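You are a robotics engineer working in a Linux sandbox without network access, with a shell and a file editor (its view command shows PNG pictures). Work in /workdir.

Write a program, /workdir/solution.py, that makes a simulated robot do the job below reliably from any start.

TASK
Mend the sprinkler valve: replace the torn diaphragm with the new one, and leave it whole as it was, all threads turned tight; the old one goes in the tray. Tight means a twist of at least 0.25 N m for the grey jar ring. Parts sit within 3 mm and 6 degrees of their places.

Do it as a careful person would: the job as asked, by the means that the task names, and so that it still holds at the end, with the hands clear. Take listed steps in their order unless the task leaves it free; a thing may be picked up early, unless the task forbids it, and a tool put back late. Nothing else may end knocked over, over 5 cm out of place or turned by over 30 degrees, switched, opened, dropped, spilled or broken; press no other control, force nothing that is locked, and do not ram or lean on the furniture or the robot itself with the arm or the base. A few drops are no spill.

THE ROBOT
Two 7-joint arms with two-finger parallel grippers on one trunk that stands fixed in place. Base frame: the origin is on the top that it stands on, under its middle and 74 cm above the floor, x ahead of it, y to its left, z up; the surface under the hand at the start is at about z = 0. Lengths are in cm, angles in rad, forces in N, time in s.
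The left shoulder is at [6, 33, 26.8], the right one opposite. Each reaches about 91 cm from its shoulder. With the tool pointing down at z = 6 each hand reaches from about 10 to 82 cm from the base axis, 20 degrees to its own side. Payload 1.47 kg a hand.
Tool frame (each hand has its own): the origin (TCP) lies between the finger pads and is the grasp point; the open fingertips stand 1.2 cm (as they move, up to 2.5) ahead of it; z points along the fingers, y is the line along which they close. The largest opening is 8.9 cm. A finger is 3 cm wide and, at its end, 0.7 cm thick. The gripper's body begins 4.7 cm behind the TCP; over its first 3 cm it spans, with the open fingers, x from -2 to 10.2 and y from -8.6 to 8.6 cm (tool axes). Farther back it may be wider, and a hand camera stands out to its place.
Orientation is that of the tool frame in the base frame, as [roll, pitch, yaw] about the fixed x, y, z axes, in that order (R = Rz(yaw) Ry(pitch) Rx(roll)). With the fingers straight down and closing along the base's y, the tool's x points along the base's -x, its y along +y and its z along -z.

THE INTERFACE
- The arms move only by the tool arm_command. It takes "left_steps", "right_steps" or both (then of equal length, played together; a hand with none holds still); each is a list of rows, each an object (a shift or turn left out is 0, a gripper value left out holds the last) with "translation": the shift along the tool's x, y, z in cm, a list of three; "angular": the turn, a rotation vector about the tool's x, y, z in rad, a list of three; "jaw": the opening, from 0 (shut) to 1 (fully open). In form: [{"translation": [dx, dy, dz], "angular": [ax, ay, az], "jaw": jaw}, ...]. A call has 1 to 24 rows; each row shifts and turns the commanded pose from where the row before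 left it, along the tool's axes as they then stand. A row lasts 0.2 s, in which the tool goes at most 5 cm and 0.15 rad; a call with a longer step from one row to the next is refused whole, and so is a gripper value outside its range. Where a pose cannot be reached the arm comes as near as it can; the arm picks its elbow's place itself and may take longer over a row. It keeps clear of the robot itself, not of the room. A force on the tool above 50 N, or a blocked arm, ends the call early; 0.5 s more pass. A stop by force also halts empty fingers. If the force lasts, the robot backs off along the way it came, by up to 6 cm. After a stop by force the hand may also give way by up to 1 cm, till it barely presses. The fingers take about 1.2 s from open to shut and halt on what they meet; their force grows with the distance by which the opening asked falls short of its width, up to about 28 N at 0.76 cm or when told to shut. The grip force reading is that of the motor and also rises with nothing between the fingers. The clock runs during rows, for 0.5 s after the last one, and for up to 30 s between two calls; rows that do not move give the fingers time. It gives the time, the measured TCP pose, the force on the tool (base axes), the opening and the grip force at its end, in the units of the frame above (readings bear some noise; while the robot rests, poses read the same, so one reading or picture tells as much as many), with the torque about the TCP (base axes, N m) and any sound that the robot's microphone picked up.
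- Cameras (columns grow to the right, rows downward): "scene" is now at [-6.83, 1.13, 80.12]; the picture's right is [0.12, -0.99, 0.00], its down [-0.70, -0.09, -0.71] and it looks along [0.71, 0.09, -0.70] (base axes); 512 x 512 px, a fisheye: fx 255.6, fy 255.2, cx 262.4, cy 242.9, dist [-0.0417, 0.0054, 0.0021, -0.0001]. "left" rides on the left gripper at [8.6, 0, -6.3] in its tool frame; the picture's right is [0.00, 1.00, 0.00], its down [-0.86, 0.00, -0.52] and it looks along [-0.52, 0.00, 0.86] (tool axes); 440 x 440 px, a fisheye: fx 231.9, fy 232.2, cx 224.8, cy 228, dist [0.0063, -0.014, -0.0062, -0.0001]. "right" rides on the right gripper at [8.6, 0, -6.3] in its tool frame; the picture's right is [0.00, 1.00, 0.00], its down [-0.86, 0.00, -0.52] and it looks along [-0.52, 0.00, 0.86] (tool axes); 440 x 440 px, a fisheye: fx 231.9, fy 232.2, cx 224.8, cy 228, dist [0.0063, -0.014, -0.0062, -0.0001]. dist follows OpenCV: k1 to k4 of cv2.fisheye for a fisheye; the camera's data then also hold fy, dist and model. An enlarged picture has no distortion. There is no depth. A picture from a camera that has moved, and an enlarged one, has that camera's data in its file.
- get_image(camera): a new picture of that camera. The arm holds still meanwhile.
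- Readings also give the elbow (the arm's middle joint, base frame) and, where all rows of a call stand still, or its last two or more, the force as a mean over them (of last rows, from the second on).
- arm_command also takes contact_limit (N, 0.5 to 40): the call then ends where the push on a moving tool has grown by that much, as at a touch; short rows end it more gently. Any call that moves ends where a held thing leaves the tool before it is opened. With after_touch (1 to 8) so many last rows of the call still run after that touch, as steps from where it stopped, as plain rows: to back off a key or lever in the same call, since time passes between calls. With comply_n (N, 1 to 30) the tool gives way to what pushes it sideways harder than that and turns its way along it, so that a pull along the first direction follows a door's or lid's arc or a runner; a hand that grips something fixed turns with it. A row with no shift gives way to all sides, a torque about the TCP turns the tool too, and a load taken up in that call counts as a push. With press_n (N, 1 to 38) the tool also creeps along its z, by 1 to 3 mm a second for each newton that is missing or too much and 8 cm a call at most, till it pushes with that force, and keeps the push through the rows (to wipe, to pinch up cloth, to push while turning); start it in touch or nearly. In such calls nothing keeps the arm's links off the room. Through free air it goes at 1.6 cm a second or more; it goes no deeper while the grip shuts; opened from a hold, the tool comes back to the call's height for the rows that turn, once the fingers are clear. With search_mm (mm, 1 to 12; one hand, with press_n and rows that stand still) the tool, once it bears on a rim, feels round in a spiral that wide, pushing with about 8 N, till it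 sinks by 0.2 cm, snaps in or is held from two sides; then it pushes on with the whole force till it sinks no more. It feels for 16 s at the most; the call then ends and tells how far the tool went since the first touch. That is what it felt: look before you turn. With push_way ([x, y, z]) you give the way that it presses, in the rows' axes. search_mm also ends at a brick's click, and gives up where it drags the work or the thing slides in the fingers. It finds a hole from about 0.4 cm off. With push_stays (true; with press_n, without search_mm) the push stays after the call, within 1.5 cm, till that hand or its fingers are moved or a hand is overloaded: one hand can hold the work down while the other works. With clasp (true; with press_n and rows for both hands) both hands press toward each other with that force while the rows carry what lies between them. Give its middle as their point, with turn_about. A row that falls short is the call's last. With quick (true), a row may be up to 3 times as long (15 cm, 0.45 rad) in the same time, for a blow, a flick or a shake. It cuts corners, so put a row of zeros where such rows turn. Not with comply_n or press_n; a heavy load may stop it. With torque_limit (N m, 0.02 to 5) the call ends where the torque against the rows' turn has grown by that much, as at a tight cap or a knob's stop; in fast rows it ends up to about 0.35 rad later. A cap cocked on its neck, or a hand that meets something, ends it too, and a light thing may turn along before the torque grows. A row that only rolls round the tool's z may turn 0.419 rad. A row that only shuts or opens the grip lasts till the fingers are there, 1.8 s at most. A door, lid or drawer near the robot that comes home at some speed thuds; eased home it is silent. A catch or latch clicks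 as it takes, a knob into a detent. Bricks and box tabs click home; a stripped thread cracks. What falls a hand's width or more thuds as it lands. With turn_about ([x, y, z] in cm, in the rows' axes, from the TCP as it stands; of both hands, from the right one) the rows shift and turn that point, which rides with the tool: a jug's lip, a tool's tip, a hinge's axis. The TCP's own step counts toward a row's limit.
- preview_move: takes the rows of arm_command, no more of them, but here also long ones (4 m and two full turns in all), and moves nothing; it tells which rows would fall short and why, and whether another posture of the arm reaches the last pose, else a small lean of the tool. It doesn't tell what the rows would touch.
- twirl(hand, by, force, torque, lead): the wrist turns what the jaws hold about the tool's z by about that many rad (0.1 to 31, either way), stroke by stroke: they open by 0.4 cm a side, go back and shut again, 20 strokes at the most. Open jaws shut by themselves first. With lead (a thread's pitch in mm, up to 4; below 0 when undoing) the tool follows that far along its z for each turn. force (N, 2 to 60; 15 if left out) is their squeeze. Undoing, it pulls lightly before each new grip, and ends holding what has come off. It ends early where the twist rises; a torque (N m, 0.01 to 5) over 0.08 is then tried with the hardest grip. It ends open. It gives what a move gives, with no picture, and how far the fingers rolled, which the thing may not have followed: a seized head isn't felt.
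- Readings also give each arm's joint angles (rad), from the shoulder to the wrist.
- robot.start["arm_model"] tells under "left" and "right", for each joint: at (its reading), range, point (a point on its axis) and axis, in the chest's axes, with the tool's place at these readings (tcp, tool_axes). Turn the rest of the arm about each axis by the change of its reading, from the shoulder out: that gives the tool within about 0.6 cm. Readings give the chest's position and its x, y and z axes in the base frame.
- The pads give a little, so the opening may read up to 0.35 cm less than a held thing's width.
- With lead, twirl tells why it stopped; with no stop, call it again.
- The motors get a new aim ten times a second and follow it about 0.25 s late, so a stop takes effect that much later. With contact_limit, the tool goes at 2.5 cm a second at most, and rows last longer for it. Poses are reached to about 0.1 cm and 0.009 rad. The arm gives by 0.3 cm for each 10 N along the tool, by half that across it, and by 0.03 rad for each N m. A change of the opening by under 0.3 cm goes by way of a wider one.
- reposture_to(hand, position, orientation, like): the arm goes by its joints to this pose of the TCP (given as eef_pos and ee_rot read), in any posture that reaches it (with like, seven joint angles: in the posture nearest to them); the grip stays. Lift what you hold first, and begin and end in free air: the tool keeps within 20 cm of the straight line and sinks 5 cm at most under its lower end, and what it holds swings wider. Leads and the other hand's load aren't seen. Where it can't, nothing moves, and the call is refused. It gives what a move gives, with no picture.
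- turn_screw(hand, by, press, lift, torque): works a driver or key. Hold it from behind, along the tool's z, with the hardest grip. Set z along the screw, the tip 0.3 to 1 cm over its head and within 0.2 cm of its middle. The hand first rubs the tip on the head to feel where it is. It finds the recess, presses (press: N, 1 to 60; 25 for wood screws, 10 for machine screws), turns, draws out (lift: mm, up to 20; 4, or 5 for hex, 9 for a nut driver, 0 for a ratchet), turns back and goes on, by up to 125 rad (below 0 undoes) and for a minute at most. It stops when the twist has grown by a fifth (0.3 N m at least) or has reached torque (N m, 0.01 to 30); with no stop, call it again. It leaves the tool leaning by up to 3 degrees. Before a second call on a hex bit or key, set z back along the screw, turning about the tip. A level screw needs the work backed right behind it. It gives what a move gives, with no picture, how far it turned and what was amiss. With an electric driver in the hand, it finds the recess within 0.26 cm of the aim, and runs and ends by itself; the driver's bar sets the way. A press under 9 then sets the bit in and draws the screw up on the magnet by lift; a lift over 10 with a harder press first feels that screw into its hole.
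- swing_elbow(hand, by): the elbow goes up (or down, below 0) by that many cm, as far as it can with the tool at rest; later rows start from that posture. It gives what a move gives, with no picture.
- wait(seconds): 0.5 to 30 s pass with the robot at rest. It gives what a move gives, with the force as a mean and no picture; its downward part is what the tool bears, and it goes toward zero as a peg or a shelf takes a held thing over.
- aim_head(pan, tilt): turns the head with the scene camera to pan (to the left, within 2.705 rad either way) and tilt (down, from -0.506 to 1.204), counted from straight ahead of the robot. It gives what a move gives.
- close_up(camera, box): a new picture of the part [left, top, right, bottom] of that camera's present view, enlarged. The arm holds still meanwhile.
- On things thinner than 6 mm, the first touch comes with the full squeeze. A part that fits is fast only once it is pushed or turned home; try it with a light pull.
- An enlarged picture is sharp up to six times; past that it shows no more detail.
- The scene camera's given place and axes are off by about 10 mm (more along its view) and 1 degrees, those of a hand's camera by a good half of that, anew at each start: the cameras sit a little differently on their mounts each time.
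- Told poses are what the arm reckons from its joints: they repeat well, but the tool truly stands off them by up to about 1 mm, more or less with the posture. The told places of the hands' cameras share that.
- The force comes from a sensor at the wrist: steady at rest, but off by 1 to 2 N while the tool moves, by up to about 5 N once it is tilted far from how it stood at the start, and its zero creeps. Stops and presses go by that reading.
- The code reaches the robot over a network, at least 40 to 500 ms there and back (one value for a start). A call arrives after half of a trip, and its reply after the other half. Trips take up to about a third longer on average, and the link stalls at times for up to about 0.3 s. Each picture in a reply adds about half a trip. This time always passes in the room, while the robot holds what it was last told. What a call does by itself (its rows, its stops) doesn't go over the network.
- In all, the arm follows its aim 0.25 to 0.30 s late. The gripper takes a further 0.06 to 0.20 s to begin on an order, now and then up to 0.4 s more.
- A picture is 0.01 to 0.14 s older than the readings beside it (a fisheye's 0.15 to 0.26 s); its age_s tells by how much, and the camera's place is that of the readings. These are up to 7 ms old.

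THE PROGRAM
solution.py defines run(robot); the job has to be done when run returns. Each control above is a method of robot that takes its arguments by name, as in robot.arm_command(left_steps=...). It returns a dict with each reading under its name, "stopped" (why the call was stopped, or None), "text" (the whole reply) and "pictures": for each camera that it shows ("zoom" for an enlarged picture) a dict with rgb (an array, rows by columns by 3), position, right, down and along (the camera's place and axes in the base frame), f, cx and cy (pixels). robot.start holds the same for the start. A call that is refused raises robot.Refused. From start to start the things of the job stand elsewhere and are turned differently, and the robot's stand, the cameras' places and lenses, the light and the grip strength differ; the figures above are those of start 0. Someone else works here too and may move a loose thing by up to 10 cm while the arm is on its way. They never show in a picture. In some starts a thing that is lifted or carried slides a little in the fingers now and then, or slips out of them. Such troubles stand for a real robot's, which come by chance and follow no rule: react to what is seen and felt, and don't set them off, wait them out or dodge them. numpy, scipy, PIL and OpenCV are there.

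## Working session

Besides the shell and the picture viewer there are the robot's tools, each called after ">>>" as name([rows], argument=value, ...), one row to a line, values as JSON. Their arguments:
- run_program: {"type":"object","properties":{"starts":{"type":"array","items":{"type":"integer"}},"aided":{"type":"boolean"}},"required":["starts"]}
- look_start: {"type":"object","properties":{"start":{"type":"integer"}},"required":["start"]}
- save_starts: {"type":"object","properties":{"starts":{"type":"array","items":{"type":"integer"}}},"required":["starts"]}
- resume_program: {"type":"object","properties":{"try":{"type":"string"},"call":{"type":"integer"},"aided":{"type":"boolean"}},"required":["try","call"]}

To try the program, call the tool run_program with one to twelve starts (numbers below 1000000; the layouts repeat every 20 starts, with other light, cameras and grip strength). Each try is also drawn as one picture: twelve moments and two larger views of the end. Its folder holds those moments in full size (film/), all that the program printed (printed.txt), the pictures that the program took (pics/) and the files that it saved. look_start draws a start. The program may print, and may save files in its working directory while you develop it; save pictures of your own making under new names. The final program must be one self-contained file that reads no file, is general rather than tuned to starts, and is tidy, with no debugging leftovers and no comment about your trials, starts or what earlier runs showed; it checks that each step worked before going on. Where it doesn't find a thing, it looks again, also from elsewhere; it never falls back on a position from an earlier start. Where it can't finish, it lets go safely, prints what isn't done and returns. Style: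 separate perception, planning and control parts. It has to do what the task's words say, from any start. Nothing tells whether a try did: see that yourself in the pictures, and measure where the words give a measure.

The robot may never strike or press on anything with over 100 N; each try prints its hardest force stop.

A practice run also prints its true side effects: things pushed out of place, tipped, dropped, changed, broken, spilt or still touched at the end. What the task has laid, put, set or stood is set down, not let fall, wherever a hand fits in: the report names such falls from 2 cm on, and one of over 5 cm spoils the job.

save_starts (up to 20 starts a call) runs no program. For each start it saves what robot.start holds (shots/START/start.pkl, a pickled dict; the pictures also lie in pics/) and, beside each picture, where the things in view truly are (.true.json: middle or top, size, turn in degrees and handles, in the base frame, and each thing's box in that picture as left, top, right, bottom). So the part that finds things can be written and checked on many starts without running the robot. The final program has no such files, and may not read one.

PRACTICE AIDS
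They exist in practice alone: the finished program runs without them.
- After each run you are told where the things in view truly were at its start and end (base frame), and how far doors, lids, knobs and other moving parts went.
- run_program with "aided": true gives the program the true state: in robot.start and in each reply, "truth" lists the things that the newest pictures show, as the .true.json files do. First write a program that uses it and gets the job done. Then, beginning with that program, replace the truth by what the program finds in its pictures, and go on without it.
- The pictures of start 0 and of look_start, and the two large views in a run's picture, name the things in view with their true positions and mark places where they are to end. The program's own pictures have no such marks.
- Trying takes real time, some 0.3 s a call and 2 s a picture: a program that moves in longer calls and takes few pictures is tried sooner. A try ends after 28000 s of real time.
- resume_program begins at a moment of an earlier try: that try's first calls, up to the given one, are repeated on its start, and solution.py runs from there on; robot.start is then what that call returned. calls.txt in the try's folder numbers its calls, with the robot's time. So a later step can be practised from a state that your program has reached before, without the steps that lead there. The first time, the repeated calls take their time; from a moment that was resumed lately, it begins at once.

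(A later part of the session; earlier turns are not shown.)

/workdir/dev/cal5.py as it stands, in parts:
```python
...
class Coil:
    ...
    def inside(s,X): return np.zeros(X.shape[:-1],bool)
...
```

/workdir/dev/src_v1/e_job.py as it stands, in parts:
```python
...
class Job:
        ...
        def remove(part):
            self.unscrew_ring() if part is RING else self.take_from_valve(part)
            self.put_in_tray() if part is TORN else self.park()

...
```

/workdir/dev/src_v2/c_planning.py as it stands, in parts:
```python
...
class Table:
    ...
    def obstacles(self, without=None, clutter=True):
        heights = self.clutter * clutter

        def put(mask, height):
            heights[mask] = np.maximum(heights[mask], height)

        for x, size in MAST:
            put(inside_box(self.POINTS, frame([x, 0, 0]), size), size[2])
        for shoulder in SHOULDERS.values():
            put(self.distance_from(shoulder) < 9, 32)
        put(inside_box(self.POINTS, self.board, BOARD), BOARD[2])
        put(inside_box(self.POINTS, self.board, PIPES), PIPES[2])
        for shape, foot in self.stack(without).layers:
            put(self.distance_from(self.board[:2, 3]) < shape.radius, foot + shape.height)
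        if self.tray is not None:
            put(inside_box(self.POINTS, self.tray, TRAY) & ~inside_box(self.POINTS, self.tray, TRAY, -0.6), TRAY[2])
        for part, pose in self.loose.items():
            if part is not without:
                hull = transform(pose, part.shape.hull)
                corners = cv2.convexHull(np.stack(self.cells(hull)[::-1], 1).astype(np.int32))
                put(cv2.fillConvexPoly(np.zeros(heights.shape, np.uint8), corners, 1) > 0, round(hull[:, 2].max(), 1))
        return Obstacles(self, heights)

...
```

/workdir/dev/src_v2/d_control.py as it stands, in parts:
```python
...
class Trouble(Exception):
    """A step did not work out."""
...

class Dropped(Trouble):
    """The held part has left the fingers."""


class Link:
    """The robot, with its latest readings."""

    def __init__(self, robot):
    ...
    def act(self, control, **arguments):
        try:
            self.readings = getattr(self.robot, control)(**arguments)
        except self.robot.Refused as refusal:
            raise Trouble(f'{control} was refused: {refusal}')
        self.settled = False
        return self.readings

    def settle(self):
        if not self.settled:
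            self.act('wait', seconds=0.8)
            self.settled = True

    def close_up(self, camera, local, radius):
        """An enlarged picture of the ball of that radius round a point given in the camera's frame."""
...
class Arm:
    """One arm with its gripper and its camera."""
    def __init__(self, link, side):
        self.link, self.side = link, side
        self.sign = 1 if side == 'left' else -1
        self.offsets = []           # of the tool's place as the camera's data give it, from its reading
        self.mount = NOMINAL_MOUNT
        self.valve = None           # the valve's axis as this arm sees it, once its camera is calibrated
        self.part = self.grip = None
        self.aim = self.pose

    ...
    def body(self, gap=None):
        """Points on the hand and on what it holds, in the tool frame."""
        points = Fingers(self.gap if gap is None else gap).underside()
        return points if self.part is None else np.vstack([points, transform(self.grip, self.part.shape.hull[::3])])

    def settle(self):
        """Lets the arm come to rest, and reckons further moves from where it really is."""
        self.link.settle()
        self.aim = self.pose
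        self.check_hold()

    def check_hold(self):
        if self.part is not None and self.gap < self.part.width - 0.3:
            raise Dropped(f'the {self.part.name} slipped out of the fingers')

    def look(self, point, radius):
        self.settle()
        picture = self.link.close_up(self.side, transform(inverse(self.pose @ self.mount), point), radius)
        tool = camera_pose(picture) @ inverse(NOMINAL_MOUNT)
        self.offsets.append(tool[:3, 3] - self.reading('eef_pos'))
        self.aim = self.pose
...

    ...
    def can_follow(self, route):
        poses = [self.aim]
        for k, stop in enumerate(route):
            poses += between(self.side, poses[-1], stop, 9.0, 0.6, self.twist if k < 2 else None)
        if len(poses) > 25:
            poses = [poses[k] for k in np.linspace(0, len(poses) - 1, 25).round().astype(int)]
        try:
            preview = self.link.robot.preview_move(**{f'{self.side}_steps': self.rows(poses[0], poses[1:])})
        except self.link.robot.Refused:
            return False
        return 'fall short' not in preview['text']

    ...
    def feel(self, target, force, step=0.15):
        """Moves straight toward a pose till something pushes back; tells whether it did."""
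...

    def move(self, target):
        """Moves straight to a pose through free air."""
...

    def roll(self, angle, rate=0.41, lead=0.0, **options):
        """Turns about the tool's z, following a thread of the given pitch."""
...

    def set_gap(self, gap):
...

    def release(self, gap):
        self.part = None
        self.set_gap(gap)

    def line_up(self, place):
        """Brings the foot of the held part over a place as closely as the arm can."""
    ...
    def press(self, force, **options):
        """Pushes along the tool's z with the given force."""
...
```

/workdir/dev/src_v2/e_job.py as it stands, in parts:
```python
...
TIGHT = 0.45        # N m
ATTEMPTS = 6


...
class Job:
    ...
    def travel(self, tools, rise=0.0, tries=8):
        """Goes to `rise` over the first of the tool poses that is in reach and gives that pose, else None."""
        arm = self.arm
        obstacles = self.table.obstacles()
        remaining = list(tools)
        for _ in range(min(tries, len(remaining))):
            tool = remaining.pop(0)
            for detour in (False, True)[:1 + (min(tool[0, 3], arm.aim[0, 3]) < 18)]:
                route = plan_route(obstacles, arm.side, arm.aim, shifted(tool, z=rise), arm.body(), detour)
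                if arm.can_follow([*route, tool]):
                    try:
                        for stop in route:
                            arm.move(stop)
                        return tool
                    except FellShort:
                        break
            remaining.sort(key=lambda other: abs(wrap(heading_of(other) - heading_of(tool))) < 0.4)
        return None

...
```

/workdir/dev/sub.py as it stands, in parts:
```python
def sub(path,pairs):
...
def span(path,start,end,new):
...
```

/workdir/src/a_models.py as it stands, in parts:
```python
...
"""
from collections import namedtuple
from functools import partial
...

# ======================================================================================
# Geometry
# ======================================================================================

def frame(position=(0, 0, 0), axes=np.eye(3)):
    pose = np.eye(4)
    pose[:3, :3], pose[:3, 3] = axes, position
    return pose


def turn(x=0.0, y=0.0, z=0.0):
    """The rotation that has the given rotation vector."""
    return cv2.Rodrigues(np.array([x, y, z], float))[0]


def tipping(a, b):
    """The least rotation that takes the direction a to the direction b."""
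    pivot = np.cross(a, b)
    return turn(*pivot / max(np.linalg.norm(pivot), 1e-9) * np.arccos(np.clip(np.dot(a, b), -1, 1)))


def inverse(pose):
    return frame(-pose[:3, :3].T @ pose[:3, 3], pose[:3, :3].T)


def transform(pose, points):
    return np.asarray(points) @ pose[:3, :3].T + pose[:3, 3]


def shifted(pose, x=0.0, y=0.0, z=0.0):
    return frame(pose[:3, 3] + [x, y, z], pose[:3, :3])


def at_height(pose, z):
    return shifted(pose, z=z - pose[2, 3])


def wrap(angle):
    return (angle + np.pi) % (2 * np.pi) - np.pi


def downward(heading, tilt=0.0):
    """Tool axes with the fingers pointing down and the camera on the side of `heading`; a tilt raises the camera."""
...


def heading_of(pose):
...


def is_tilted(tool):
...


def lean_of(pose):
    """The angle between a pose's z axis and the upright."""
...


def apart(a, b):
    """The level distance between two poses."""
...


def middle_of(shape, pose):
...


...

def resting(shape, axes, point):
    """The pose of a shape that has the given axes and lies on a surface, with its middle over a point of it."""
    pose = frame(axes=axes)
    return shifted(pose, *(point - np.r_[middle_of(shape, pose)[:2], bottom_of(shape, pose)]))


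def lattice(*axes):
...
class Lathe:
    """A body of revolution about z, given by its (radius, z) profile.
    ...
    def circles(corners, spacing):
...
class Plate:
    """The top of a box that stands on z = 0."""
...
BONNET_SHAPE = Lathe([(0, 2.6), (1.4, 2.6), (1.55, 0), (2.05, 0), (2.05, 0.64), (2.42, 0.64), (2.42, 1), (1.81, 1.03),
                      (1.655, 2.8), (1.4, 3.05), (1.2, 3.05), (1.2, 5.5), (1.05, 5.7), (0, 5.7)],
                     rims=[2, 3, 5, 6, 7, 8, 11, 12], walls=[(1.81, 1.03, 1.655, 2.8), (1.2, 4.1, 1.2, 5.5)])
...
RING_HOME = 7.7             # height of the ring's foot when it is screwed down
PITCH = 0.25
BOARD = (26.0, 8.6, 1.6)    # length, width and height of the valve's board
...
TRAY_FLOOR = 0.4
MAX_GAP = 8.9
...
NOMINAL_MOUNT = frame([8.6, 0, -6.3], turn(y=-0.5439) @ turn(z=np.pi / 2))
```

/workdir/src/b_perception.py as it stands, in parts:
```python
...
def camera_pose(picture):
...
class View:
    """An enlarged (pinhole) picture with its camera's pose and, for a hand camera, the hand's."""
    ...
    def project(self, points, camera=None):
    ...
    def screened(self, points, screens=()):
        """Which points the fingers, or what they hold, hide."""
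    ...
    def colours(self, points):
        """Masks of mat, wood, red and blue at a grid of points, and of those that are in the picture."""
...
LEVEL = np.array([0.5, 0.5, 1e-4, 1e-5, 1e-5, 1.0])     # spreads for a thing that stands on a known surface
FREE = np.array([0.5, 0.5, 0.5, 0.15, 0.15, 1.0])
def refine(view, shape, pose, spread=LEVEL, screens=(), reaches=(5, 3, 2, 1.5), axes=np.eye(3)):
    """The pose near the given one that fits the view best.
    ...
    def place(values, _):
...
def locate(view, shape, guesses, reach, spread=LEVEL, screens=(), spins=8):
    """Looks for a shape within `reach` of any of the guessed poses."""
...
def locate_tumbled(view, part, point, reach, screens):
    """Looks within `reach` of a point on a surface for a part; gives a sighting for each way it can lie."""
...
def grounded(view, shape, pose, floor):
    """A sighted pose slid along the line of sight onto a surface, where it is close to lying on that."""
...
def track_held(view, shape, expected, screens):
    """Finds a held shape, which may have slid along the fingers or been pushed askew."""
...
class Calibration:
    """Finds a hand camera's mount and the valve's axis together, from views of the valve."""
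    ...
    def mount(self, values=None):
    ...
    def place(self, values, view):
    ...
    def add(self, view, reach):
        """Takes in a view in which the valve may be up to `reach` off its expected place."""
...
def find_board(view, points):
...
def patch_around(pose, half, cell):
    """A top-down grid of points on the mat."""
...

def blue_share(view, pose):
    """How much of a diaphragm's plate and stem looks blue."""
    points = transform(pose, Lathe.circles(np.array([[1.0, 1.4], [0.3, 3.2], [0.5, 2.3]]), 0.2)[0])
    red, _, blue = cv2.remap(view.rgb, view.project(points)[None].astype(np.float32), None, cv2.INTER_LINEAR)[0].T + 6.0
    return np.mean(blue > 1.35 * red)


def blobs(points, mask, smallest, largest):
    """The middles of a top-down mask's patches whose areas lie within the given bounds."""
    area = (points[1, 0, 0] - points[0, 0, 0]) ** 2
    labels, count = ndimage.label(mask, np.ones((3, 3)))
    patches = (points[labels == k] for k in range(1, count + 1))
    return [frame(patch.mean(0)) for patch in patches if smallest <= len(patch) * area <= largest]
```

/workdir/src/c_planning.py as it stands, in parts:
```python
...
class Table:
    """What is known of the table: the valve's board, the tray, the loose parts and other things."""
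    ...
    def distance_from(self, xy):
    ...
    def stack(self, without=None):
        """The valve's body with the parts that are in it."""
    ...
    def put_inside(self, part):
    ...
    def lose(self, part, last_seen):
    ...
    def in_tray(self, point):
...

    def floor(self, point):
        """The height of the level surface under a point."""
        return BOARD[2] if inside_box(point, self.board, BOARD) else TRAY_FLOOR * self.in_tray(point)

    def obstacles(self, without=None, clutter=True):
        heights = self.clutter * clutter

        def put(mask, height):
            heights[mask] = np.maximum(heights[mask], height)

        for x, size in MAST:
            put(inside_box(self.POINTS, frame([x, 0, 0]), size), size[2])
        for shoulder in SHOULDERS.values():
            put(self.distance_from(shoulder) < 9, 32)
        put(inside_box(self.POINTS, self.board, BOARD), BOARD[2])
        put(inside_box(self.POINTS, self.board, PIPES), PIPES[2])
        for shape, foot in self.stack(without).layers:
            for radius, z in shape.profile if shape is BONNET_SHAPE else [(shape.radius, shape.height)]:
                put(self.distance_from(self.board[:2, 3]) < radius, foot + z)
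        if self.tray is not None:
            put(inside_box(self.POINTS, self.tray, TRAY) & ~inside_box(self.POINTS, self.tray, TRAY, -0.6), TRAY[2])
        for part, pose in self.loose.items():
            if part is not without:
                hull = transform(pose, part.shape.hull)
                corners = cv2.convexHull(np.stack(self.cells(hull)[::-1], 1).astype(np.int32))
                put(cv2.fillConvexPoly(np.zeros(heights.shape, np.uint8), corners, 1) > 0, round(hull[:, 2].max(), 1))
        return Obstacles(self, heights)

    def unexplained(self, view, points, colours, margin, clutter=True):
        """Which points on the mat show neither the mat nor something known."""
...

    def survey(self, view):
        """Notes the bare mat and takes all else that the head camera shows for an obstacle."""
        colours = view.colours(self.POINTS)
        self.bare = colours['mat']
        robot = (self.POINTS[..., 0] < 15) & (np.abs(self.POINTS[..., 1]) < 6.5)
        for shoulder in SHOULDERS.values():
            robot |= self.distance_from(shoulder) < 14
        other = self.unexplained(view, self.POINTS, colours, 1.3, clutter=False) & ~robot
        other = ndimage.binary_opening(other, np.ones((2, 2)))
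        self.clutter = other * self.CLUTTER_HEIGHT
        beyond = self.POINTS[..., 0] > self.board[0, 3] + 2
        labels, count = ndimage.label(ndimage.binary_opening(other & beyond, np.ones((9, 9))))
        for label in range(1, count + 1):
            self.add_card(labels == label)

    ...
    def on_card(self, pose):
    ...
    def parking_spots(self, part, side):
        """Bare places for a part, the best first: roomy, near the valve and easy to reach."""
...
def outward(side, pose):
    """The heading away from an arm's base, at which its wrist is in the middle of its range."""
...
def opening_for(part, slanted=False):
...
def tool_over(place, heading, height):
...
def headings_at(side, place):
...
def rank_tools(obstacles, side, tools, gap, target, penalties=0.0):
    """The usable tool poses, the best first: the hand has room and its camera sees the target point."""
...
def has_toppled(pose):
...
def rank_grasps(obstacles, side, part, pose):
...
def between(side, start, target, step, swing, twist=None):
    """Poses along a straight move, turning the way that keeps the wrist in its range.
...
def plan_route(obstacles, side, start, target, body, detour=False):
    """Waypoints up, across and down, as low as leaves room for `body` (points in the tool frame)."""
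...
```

```bash
cd /workdir && python - <<'EOF'
exec(open('dev/sub.py').read())
sub('c_planning.py',[
("""            for radius, z in shape.profile if shape is BONNET_SHAPE else [(shape.radius, shape.height)]:
                put(self.distance_from(self.board[:2, 3]) < radius, foot + z)
""","""            put(self.distance_from(self.board[:2, 3]) < shape.radius, foot + shape.height)
"""),
('''    def survey(self, view):''','''    def hiding_places(self, view, spot):
        """Points near a spot at which a lost part may lie: odd patches of a view, the tray, the board's ledges."""
        points = patch_around(spot, 16, 0.2)
        odd = self.unexplained(view, points, view.colours(points), 0.5) & ~view.screened(points)
        places = [blob[:3, 3] for blob in blobs(points, ndimage.binary_closing(odd, iterations=2), 0.4, 70)]
        known = list(transform(self.board, lattice([-9, -3, 3, 9], [-4, 4], [BOARD[2]]).reshape(-1, 3)))
        if self.tray is not None:
            known.append(transform(self.tray, [0, 0, TRAY_FLOOR]))
        return places, [point for point in known if apart(frame(point), spot) < 14]

    def survey(self, view):'''),
])
sub('d_control.py',[
('''class Dropped(Trouble):
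    """The held part has left the fingers."""
''','''class Dropped(Trouble):
    """The held part has left the fingers."""

    def __init__(self, part, place):
        super().__init__(f'the {part.name} slipped out of the fingers')
        self.part, self.place = part, place
'''),
('''        self.part = self.grip = None
''','''        self.part = None            # what it holds, that part's pose in the tool frame, and the opening
        self.grip, self.width = None, 0.0
        self.slanted = False        # whether the part was taken as it lay, rather than upright
'''),
('''        if self.part is not None and self.gap < self.part.width - 0.3:
            raise Dropped(f'the {self.part.name} slipped out of the fingers')
''','''        if self.part is not None and self.gap < self.width - 0.28:
            part, self.part = self.part, None
            raise Dropped(part, self.pose)

    def hold(self, part, pose, slanted=False):
        """Notes that the fingers now hold a part that has the given pose."""
        self.part, self.grip, self.width, self.slanted = part, inverse(self.pose) @ pose, self.gap, slanted

    def tool_for(self, place, heading):
        return tool_for(place, heading, self.part.shape, self.grip)
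'''),
('''        for k, stop in enumerate(route):
            poses += between(self.side, poses[-1], stop, 9.0, 0.6, self.twist if k < 2 else None)
''','''        for stop in route:
            if not np.allclose(stop, poses[-1], atol=0.003):
                unturned = abs(wrap(heading_of(poses[-1]) - heading_of(self.aim))) < 0.01
                poses += between(self.side, poses[-1], stop, 9.0, 0.6, self.twist if unturned else None)
        if len(poses) == 1:
            return True
'''),
('''    def release(self, gap):
        self.part = None
        self.set_gap(gap)
''','''    def release(self):
        gap, self.part = opening_for(self.part, self.slanted), None
        self.set_gap(gap)
'''),
])
open('src/e_job.py','w').write('''# ======================================================================================
# The job
# ======================================================================================

SEEN = {RING: 0.5, BONNET: 0.52, SPRING: 0.52, TORN: 0.48, NEW: 0.48}     # the least support for a sighting
STROKE = 3.0
TIGHT = 0.45        # N m
ATTEMPTS = 6

Step = namedtuple('Step', 'name action essential', defaults=[True])


class Job:
    def __init__(self, robot):
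        self.link = Link(robot)
        self.link.settle()
        self.arms = [Arm(self.link, 'left'), Arm(self.link, 'right')]
        self.arm = self.arms[0]
        self.table = Table()
        self.surveyed = self.binned = self.tight = self.checked = False

    # ---- getting about ----------------------------------------------------------------

    def rest(self, arm):
        """Takes an arm up and out to its own side."""
        height = max(36.0, arm.aim[2, 3])
        arm.move(at_height(arm.aim, height))
        arm.move(frame([40, arm.sign * 54, height], downward(arm.sign * 0.55)))

    def travel(self, tools, rise=0.0, tries=8):
        """Goes to `rise` over the first of the tool poses that is in reach and gives that pose, else None."""
        arm = self.arm
        obstacles = self.table.obstacles()
        remaining = list(tools)
        for _ in range(min(tries, len(remaining))):
            tool = remaining.pop(0)
            for detour in (False, True)[:1 + (min(tool[0, 3], arm.aim[0, 3]) < 18)]:
                route = plan_route(obstacles, arm.side, arm.aim, shifted(tool, z=rise), arm.body(), detour)
                if arm.can_follow([*route, tool]):
                    try:
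                        for stop in route:
                            arm.move(stop)
                        return tool
                    except FellShort:
                        break
            remaining.sort(key=lambda other: np.trace(other[:3, :3].T @ tool[:3, :3]) > 2.85)
        return None

    def hover(self, place, height, shunned_eye=None):
        """Goes over a place so that the camera sees it, and not as from a given eye; tells whether it could."""
        point = place[:3, 3]
        tools = [tool_over(place, heading, height) for heading in headings_at(self.arm.side, place)]
        if shunned_eye is not None:
            tools = [tool for tool in tools
                     if angle_between((tool @ NOMINAL_MOUNT)[:3, 3] - point, shunned_eye - point) > 0.45]
        return self.travel(rank_tools(self.table.obstacles(), self.arm.side, tools, self.arm.gap, point)) is not None

    def use(self, arm):
        """Changes to an arm, and calibrates its camera if that has not been done."""
        if arm is not self.arm:
            self.rest(self.arm)
            self.arm = arm
        if arm.valve is None:
            self.calibrate()

    def other_arm(self):
        return self.arms[self.arm is self.arms[0]]

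    # ---- looking ----------------------------------------------------------------------

    def head_view(self, point, radius):
        camera = camera_pose(self.link.robot.get_image(camera='scene')['pictures']['scene'])
        picture = self.link.close_up('scene', transform(inverse(camera), point), radius)
        return View(picture, camera_pose(picture))

    def survey(self):
        """Finds the valve, the tray and the new diaphragm with the head camera and maps the table."""
        table = self.table = Table()
        for arm in self.arms:
            self.rest(arm)
        for pan, tilt in ((0, 1.19), (0.4, 1.0), (-0.4, 1.0)):
            self.link.act('aim_head', pan=pan, tilt=tilt)
            wide = self.head_view([27, 0, 0], 50)
            board = find_board(wide, Table.POINTS)
            close = self.head_view(board.pose[:3, 3] + [0, 0, 10], 8)
            valve = locate(close, table.stack(), [board.pose], 3, FREE * 0.3)
            if board.support > 0.25 and valve.support > 0.35:
                break
        else:
            raise Trouble('the valve was not found')
        table.board = frame([*valve.pose[:2, 3], 0], board.pose[:3, :3])
        table.clutter += 20 * (Table.POINTS[..., 0] > board.pose[0, 3] + 14)
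        self.use(self.arm)
        wide.camera = shifted(wide.camera, *(self.arm.valve - valve.pose)[:3, 3])
        table.board = frame(self.arm.valve[:3, 3], board.pose[:3, :3])
        table.board = refine(wide, Plate(*BOARD), table.board, [1e-4] * 5 + [0.1]).pose
        tray = find_tray(wide, Table.POINTS)
        table.tray = tray.pose if tray.support > 0.4 else None
        table.survey(wide)
        blue = blobs(Table.POINTS, wide.colours(Table.POINTS + [0, 0, 1.6])['blue'], 1, 16)
        blue = [pose for pose in blue if not table.on_card(pose)]
        if blue:
            table.loose[NEW] = min(blue, key=lambda pose: apart(pose, table.board))
            table.survey(wide)
        else:
            table.lose(NEW, table.board)
        self.surveyed = True

    def calibrate(self):
        """Looks at the valve from several sides to learn its place and the hand camera's."""
        arm, shape = self.arm, self.table.stack()
        calibration = Calibration(shape, frame(self.table.board[:3, 3]))
        arm.set_gap(MAX_GAP)
        poses = [(0, 12, 0), (0, 4, -1.9), (0, 4, 1.9), (5, 5, 0), (0, 2, 0), (0, 7, 1), (-4, 5, -1), (0, 9, -0.5)]
        for aside, rise, twist in poses:
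            valve = calibration.valve()
            height = shape.height + (rise if calibration.views else max(rise, 9))
            if self.travel([tool_over(valve, outward(arm.side, valve) + twist, height) @ frame([0, aside, 0])]) is None:
                continue
            doubt = 2.0 if calibration.views else 4.5
            calibration.add(arm.look(valve[:3, 3] + [0, 0, shape.height - 3], 3.2 + 0.8 * doubt), doubt)
            arm.mount = calibration.mount()
            self.table.board = frame(calibration.valve()[:3, 3], self.table.board[:3, :3])
            if len(calibration.views) >= 5 and np.median(calibration.finish()) > 0.5:
                arm.mount, arm.valve = calibration.mount(), calibration.valve()
                return
        raise Trouble(f'the {arm.side} camera could not be calibrated on the valve')

    def screens(self, part):
        return [(self.table.stack(without=part), self.arm.valve)]

    def seat_of(self, part):
        return shifted(self.arm.valve, z=part.seat)

    def look_at(self, part, pose, reach):
        shape = part.shape
        return self.arm.look(middle_of(shape, pose), max(shape.radius, shape.height / 2) + reach + 0.5)

    def sight(self, part, guess, reach, upright=None):
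        """Looks for a part near a pose with the hand camera; gives its pose or None.

        `upright` tells that it stands level at the guessed height; it is taken from the guess if left out.
        """
        upright = lean_of(guess) < 1e-3 if upright is None else upright
        view = self.look_at(part, guess, reach)
        pose, support = locate(view, part.shape, [guess], reach, LEVEL if upright else FREE, self.screens(part))
        if support < SEEN[part] or (part in (NEW, TORN) and looks_blue(view, pose) is (part is TORN)):
            return None
        return pose if upright else grounded(view, part.shape, pose, self.table.floor(middle_of(part.shape, pose)))

    def is_seated(self, part, foot):
        pose = self.sight(part, shifted(self.arm.valve, z=foot), 0.5, upright=False)
        return pose is not None and abs(pose[2, 3] - foot) < 0.3 and lean_of(pose) < 0.08

    def vantage_points(self, first):
        """Goes over a place and then over the rest of the table, giving a wide view from each."""
        spots = [shifted(frame([x, 0, 0]), y=self.table.board[1, 3] + y) for x in (14, 36) for y in (-34, -16, 0, 16)]
        for spot in [first] + sorted(spots, key=lambda spot: apart(spot, first)):
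            if self.hover(frame([max(spot[0, 3], 17), spot[1, 3], 0]), 24):
                yield spot, self.arm.look(spot[:3, 3], 19)

    def examine(self, part, points):
        """Looks closely at some points for a part that may lie in any way; gives its pose or None."""
        shape, candidates = part.shape, []
        for point in points:
            view = self.look_at(part, frame(point), 4.5)
            for pose, support in locate_tumbled(view, part, point, 3.5, self.screens(part)):
                if support > 0.8 * SEEN[part] and not self.table.is_taken(middle_of(shape, pose)):
                    candidates.append((support, grounded(view, shape, pose, point[2]), view.camera[:3, 3]))
        for _, pose, eye in sorted(candidates, key=lambda candidate: -candidate[0])[:3]:
            self.hover(frame(middle_of(shape, pose)), 14, eye)
            seen = self.sight(part, pose, 1.2, upright=False)
            if seen is not None and are_alike(shape, seen, pose, 1.2):
                return seen
        return None

    def search(self, part):
        """Finds a lost part, be it in the valve, on it or anywhere on the table."""
        table, last = self.table, self.table.lost[part]
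        self.arm.set_gap(opening_for(part))
        on_valve = [self.seat_of(part)[:3, 3] + [0, 0, 0.6]] if apart(last, table.board) < 7 else []
        for spot, view in self.vantage_points(last):
            pose = None
            for points in (on_valve, *table.hiding_places(view, spot)):
                points = sorted(points, key=lambda point: apart(frame(point), last))[:5]
                if pose is None and points:
                    pose = self.examine(part, points)
            if pose is not None:
                del table.lost[part]
                if apart(pose, self.arm.valve) < 0.3 and self.is_seated(part, part.seat):
                    table.put_inside(part)
                else:
                    table.loose[part] = pose
                return
        raise Trouble(f'the {part.name} was not found')

    def find_tray(self):
        first = self.table.board if self.table.tray is None else self.table.tray
        for spot, view in self.vantage_points(first):
            points = patch_around(spot, 20, 0.4)
            held = [] if self.arm.part is None else [(self.arm.part.shape, view.tool @ self.arm.grip)]
            tray = find_tray(view, points, view.screened(points, held))
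            if tray.support > 0.55:
                self.table.tray = tray.pose
                return
        raise Trouble('the tray was not found')

    def check_grip(self):
        """Measures anew how the held part sits in the fingers."""
        arm = self.arm
        arm.settle()
        view = self.look_at(arm.part, arm.pose @ arm.grip, 0.7)
        found = track_held(view, arm.part.shape, view.tool @ arm.grip, self.screens(arm.part))
        if found.support > SEEN[arm.part]:
            arm.grip = inverse(view.tool) @ found.pose

    # ---- handling ---------------------------------------------------------------------

    def lower_onto(self, tool, force):
        """Feels its way down to a grasp; tells whether it got there."""
        return not self.arm.feel(tool, force, 0.4) or self.arm.pose[2, 3] < tool[2, 3] + 0.3

    def grasp(self, part, pose):
        arm, slanted = self.arm, has_toppled(pose)
        width = 2 * part.shape.radius if slanted else part.width
        arm.set_gap(max(part.squeeze, (width - 0.7) * slanted))
        if abs(arm.gap - width) > 0.3:
            arm.set_gap(opening_for(part, slanted))
            raise Trouble(f'the fingers did not get hold of the {part.name}')
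        seen = self.sight(part, pose, 0.5)
        arm.hold(part, pose if seen is None else seen, slanted)

    def take_from_valve(self, part):
        arm, seat = self.arm, self.seat_of(part)
        arm.set_gap(opening_for(part))
        tool = self.travel([tool_over(seat, outward(arm.side, seat) + twist, part.grip) for twist in (0, 1, -1)], rise=4)
        if tool is None or not self.lower_onto(tool, 6):
            raise Trouble(f'the fingers did not get down to the {part.name}')
        self.grasp(part, seat)
        self.lift_out()

    def lift_out(self):
        """Draws the held part straight up till it is clear of the valve; leaves it there if it catches."""
        arm, part, start = self.arm, self.arm.part, self.arm.aim
        self.table.inside.remove(part)
        rise = self.table.stack().height + 1.0 - (arm.aim @ arm.grip)[2, 3]
        if arm.feel(shifted(start, z=rise), 8, 0.4):
            arm.feel(shifted(start, z=-0.5), 12)
            arm.release()
            self.table.put_inside(part)
            raise Trouble(f'the {part.name} caught on the valve')

    def pick_up(self, part):
        """Takes a loose part with the arm that reaches it."""
        table, shape, failed = self.table, part.shape, []
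        for _ in range(ATTEMPTS):
            arm, pose = self.arm, table.loose[part]
            arm.set_gap(opening_for(part, has_toppled(pose)))
            tools = rank_grasps(table.obstacles(without=part), arm.side, part, pose)
            tools.sort(key=lambda tool: sum(abs(wrap(heading_of(tool) - heading)) < 0.6 for heading in failed))
            tool = self.travel(tools, rise=6)
            if tool is None:
                self.use(self.other_arm())
                continue
            seen = self.sight(part, pose, 2.0)
            if seen is None:
                failed.append(heading_of(tool))
                table.lose(part, pose)
                self.search(part)
                if part not in table.loose:
                    raise Trouble(f'the {part.name} has fallen into the valve')
                continue
            table.loose[part] = seen
            if not are_alike(shape, seen, pose, 0.8):
                continue
            tool = shifted(tool, *(middle_of(shape, seen) - middle_of(shape, pose)))
            arm.move(at_height(tool, arm.aim[2, 3]))
            if self.lower_onto(tool, 5):
                pose = self.sight(part, seen, 1.0)
                if pose is None and is_tilted(tool):
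                    pose = seen
                if pose is not None and are_alike(shape, pose, seen, 0.4):
                    self.grasp(part, pose)
                    del table.loose[part]
                    return
            failed.append(heading_of(tool))
            arm.move(shifted(tool, z=6))
        raise Trouble(f'the {part.name} could not be picked up')

    def set_down(self, place, slack):
        """Stands the held part on a place; tells whether it met the surface there, at most `slack` too high."""
        arm, part = self.arm, self.arm.part
        tools = rank_tools(self.table.obstacles(), arm.side,
                           [arm.tool_for(place, heading) for heading in headings_at(arm.side, place)],
                           opening_for(part, arm.slanted), place[:3, 3] + [0, 0, part.shape.height])
        tool = self.travel(tools, rise=6.5, tries=4)
        if tool is None:
            return False
        self.check_grip()
        tool = arm.tool_for(place, heading_of(tool))
        arm.move(shifted(tool, z=6.5))
        touched = arm.feel(shifted(tool, z=1.0), 5, 0.4) or arm.feel(shifted(tool, z=-0.8), 2.5)
        if not touched or arm.pose[2, 3] > tool[2, 3] + slack:
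            arm.move(shifted(tool, z=6.5))
            return False
        pose = frame([*(arm.pose @ arm.grip)[:2, 3], place[2, 3]])
        arm.release()
        self.table.lose(part, pose)
        arm.move(shifted(arm.aim, z=5))
        seen = self.sight(part, pose, 1.0)
        if seen is not None:
            self.table.loose[part] = seen
            del self.table.lost[part]
        return True

    def park(self):
        part = self.arm.part
        for attempt, spot in zip(range(10), self.table.parking_spots(part, self.arm.side)):
            if self.set_down(spot, min(0.3 + 0.3 * attempt, 1.2)):
                return
        raise Trouble(f'no place was found for the {part.name}')

    def fetch(self, part):
        """Sees to it that the hand holds that part upright, or nothing; a toppled part is stood up first."""
        for _ in range(ATTEMPTS):
            if self.arm.part is not None and (self.arm.part is not part or self.arm.slanted):
                self.park()
            if self.arm.part is part:
                return
            if part in self.table.lost:
                self.search(part)
            if part not in self.table.loose:
                raise Trouble(f'the {part.name} has fallen into the valve')
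            self.pick_up(part)
        raise Trouble(f'the {part.name} could not be stood up')

    def insert(self):
        """Lowers the held part onto its seat in the valve."""
        arm, part = self.arm, self.arm.part
        seat = self.seat_of(part)
        clear = self.table.stack().height + 1.8 - part.seat
        tool = self.travel([arm.tool_for(seat, outward(arm.side, seat) + twist) for twist in (0, 1, -1)], rise=clear)
        if tool is None:
            raise Trouble('the valve is out of reach')

        def over_seat(height):
            return shifted(arm.tool_for(seat, heading_of(tool)), z=height)

        def gap_to_seat():
            return (arm.pose @ arm.grip)[2, 3] - part.seat

        self.check_grip()
        arm.move(over_seat(clear))
        for attempt in range(4):
            arm.feel(over_seat(part.entry + 0.5), 4, 0.4)
            self.check_grip()
            arm.move(over_seat(part.entry + 0.5))
            arm.line_up(seat)
            arm.feel(shifted(arm.aim, z=-part.entry - 0.7), 2.5)
            if gap_to_seat() > 0.25:
                arm.press(6, **({'comply_n': 1} if attempt < 2 else {'search_mm': 3}))
            if gap_to_seat() <= 0.25:
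                return
            arm.move(shifted(arm.aim, z=part.entry + 0.5 - gap_to_seat()))
        raise Trouble(f'the {part.name} did not go in')

    # ---- the ring's thread ------------------------------------------------------------

    def grip_ring(self, twist):
        """Takes the ring on the valve, with the wrist turned by `twist`."""
        arm = self.arm
        arm.set_gap(opening_for(RING))
        height = self.table.ring_foot + RING.grip
        tool = tool_over(arm.valve, outward(arm.side, arm.valve) + twist, height)
        if apart(arm.aim, tool) < 0.6 and abs(arm.aim[2, 3] - height) < 1.2:
            arm.move(tool_over(arm.valve, heading_of(arm.aim), height))
            arm.roll(wrap(heading_of(arm.aim) - outward(arm.side, arm.valve)) - twist)
        elif self.travel([tool], rise=6) is None or not self.lower_onto(tool, 6):
            raise Trouble('the fingers did not get down to the ring')
        arm.set_gap(RING.squeeze)
        if abs(arm.gap - RING.width) > 0.3:
            arm.set_gap(opening_for(RING))
            raise Trouble('the fingers did not get hold of the ring')

    def turn_ring(self, angle, **options):
        """Gives the ring one stroke; tells whether that was stopped."""
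        self.grip_ring(angle / 2)
        stopped = self.arm.roll(angle, rate=0.3, lead=PITCH, **options)
        self.table.ring_foot = np.clip(self.table.ring_foot - PITCH * angle / (2 * np.pi), RING_HOME, RING.seat)
        return stopped

    def unscrew_ring(self):
        arm = self.arm
        for _ in range(16):
            self.turn_ring(-STROKE)
            if not arm.feel(shifted(arm.aim, z=0.6), 5):
                arm.hold(RING, frame(transform(arm.pose, [0, 0, RING.grip])))
                self.lift_out()
                return
        raise Trouble('the ring did not come off')

    def let_go_of_ring(self):
        self.arm.set_gap(opening_for(RING))
        self.arm.move(shifted(self.arm.aim, z=4))

    def tighten_ring(self):
        """Screws the ring down, makes sure that it is home and not cocked, and only then turns it tight."""
        arm = self.arm
        for _ in range(12):
            if self.turn_ring(STROKE, torque_limit=0.12):
                break
        self.let_go_of_ring()
        if not self.is_seated(RING, RING_HOME):
            self.unscrew_ring()
            raise Trouble('the ring did not go down on its thread')
        self.table.ring_foot = RING_HOME
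        self.grip_ring(STROKE / 2)
        reply = self.link.act('twirl', hand=arm.side, by=4, force=30, torque=TIGHT, lead=10 * PITCH)
        arm.aim = arm.pose
        self.let_go_of_ring()
        if 'rose to the torque' not in reply['text'] or not self.is_seated(RING, RING_HOME):
            raise Trouble('the ring is not tight')
        self.tight = True

    # ---- the steps --------------------------------------------------------------------

    def take_out(self, part):
        self.fetch(None)
        if part is RING:
            self.unscrew_ring()
        else:
            self.take_from_valve(part)

    def discard(self):
        self.fetch(TORN)
        for attempt in range(4):
            self.find_tray()
            if self.set_down(frame([*self.table.tray[:2, 3], TRAY_FLOOR]), 0.3 + 0.3 * attempt):
                self.check_tray()
                return
        raise Trouble('the tray could not be reached')

    def check_tray(self):
        """Makes sure that the torn diaphragm lies in the tray."""
        table = self.table
        self.binned = False
        self.find_tray()
        if TORN in table.loose and self.sight(TORN, table.loose[TORN], 1.0) is None:
            table.lose(TORN, table.loose[TORN])
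        if TORN in table.lost:
            self.search(TORN)
        if not table.in_tray(middle_of(TORN.shape, table.loose[TORN])):
            raise Trouble('the torn diaphragm is not in the tray')
        self.binned, self.checked = True, self.tight

    def install(self, part):
        self.fetch(part)
        self.insert()
        self.arm.release()
        self.table.put_inside(part)
        self.arm.move(shifted(self.arm.aim, z=4))
        if not self.is_seated(part, part.seat):
            self.table.lose(part, self.arm.valve)
            raise Trouble(f'the {part.name} is not seated')

    def remaining(self):
        """The steps that are still to be done, in their order."""
        table, steps = self.table, []
        if not self.surveyed:
            steps.append(Step('find the valve', self.survey))
        if self.arm.part is None:
            steps += [Step(f'find the {part.name}', partial(self.search, part), part is not TORN) for part in table.lost]
        steps += [Step(f'lift the {part.name} off the valve', partial(self.fetch, part))
                  for part, pose in table.loose.items() if table.on_valve(pose)]
        if TORN in table.inside:
            steps += [Step(f'take out the {part.name}', partial(self.take_out, part)) for part in table.inside[::-1]]
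        if not self.binned:
            steps.append(Step('put the torn diaphragm in the tray', self.discard, False))
        steps += [Step(f'put in the {part.name}', partial(self.install, part))
                  for part in (NEW, SPRING, BONNET, RING) if TORN in table.inside or part not in table.inside]
        if not self.tight:
            steps.append(Step('tighten the ring', self.tighten_ring))
        if self.binned and not self.checked:
            steps.append(Step('check the tray', self.check_tray, False))
        return steps

    def work(self):
        """Goes through the steps till none is left or one that the rest depend on has failed too often."""
        setbacks = Counter()
        while True:
            steps = [step for step in self.remaining() if step.essential or setbacks[step.name] < SETBACKS]
            if not steps or setbacks[steps[0].name] >= SETBACKS:
                return
            try:
                steps[0].action()
            except Trouble as trouble:
                print(f'{steps[0].name}: {trouble}')
                setbacks[steps[0].name] += 1
                if isinstance(trouble, Dropped):
                    self.table.lose(trouble.part, trouble.place)

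    def let_go(self):
        """Lowers a part that is still held onto whatever is below."""
        if self.arm.part is not None:
            self.arm.feel(at_height(self.arm.aim, 2), 4, 0.4)
            self.arm.release()

    def finish(self):
        """Puts down what is still held and takes the hand clear."""
        for action in (partial(self.fetch, None), self.let_go, partial(self.rest, self.arm)):
            try:
                action()
            except Trouble as trouble:
                print(trouble)


def run(robot):
    job = Job(robot)
    try:
        job.work()
    finally:
        job.finish()
    undone = [step.name for step in job.remaining()]
    print('Not done: ' + '; '.join(undone) if undone else 'The valve is mended and the torn diaphragm is in the tray.')
''')
sub('e_job.py',[("ATTEMPTS = 6\n","ATTEMPTS = 6        # at picking a part up\nSETBACKS = 4        # that one step may suffer\n")])
sub('a_models.py',[("from collections import namedtuple","from collections import Counter, namedtuple"),
('''def tipping(a, b):''','''def angle_between(a, b):
    return np.arctan2(np.linalg.norm(np.cross(a, b)), np.dot(a, b))


def tipping(a, b):'''),
("np.arccos(np.clip(np.dot(a, b), -1, 1)))","angle_between(a, b))"),
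('''def resting(shape''','''def are_alike(shape, a, b, distance):
    """Whether two poses put a shape at the same place, within a distance, and point it the same way."""
    return np.linalg.norm(middle_of(shape, a) - middle_of(shape, b)) < distance and angle_between(a[:3, 2], b[:3, 2]) < 0.25


def resting(shape'''),
])
span('b_perception.py','def blue_share','def blobs','''def looks_blue(view, pose):
    """Whether a diaphragm's plate and stem look blue; None if they face away."""
    if transform(inverse(pose), view.camera[:3, 3])[2] < 3:
        return None
    points = transform(pose, Lathe.circles(np.array([[1.0, 1.4], [0.3, 3.2], [0.5, 2.3]]), 0.2)[0])
    red, _, blue = cv2.remap(view.rgb, view.project(points)[None].astype(np.float32), None, cv2.INTER_LINEAR)[0].T + 6.0
    return bool(np.mean(blue > 1.35 * red) > 0.3)


''')
sub('c_planning.py',[('''    def floor(self, point):''','''    def is_taken(self, point):
        """Whether a known loose part lies at a point."""
        return any(np.linalg.norm(middle_of(part.shape, pose) - point) < 1.5 for part, pose in self.loose.items())

    def floor(self, point):''')])
EOF
dev/build.sh final
```

```text
1636 solution.py
```

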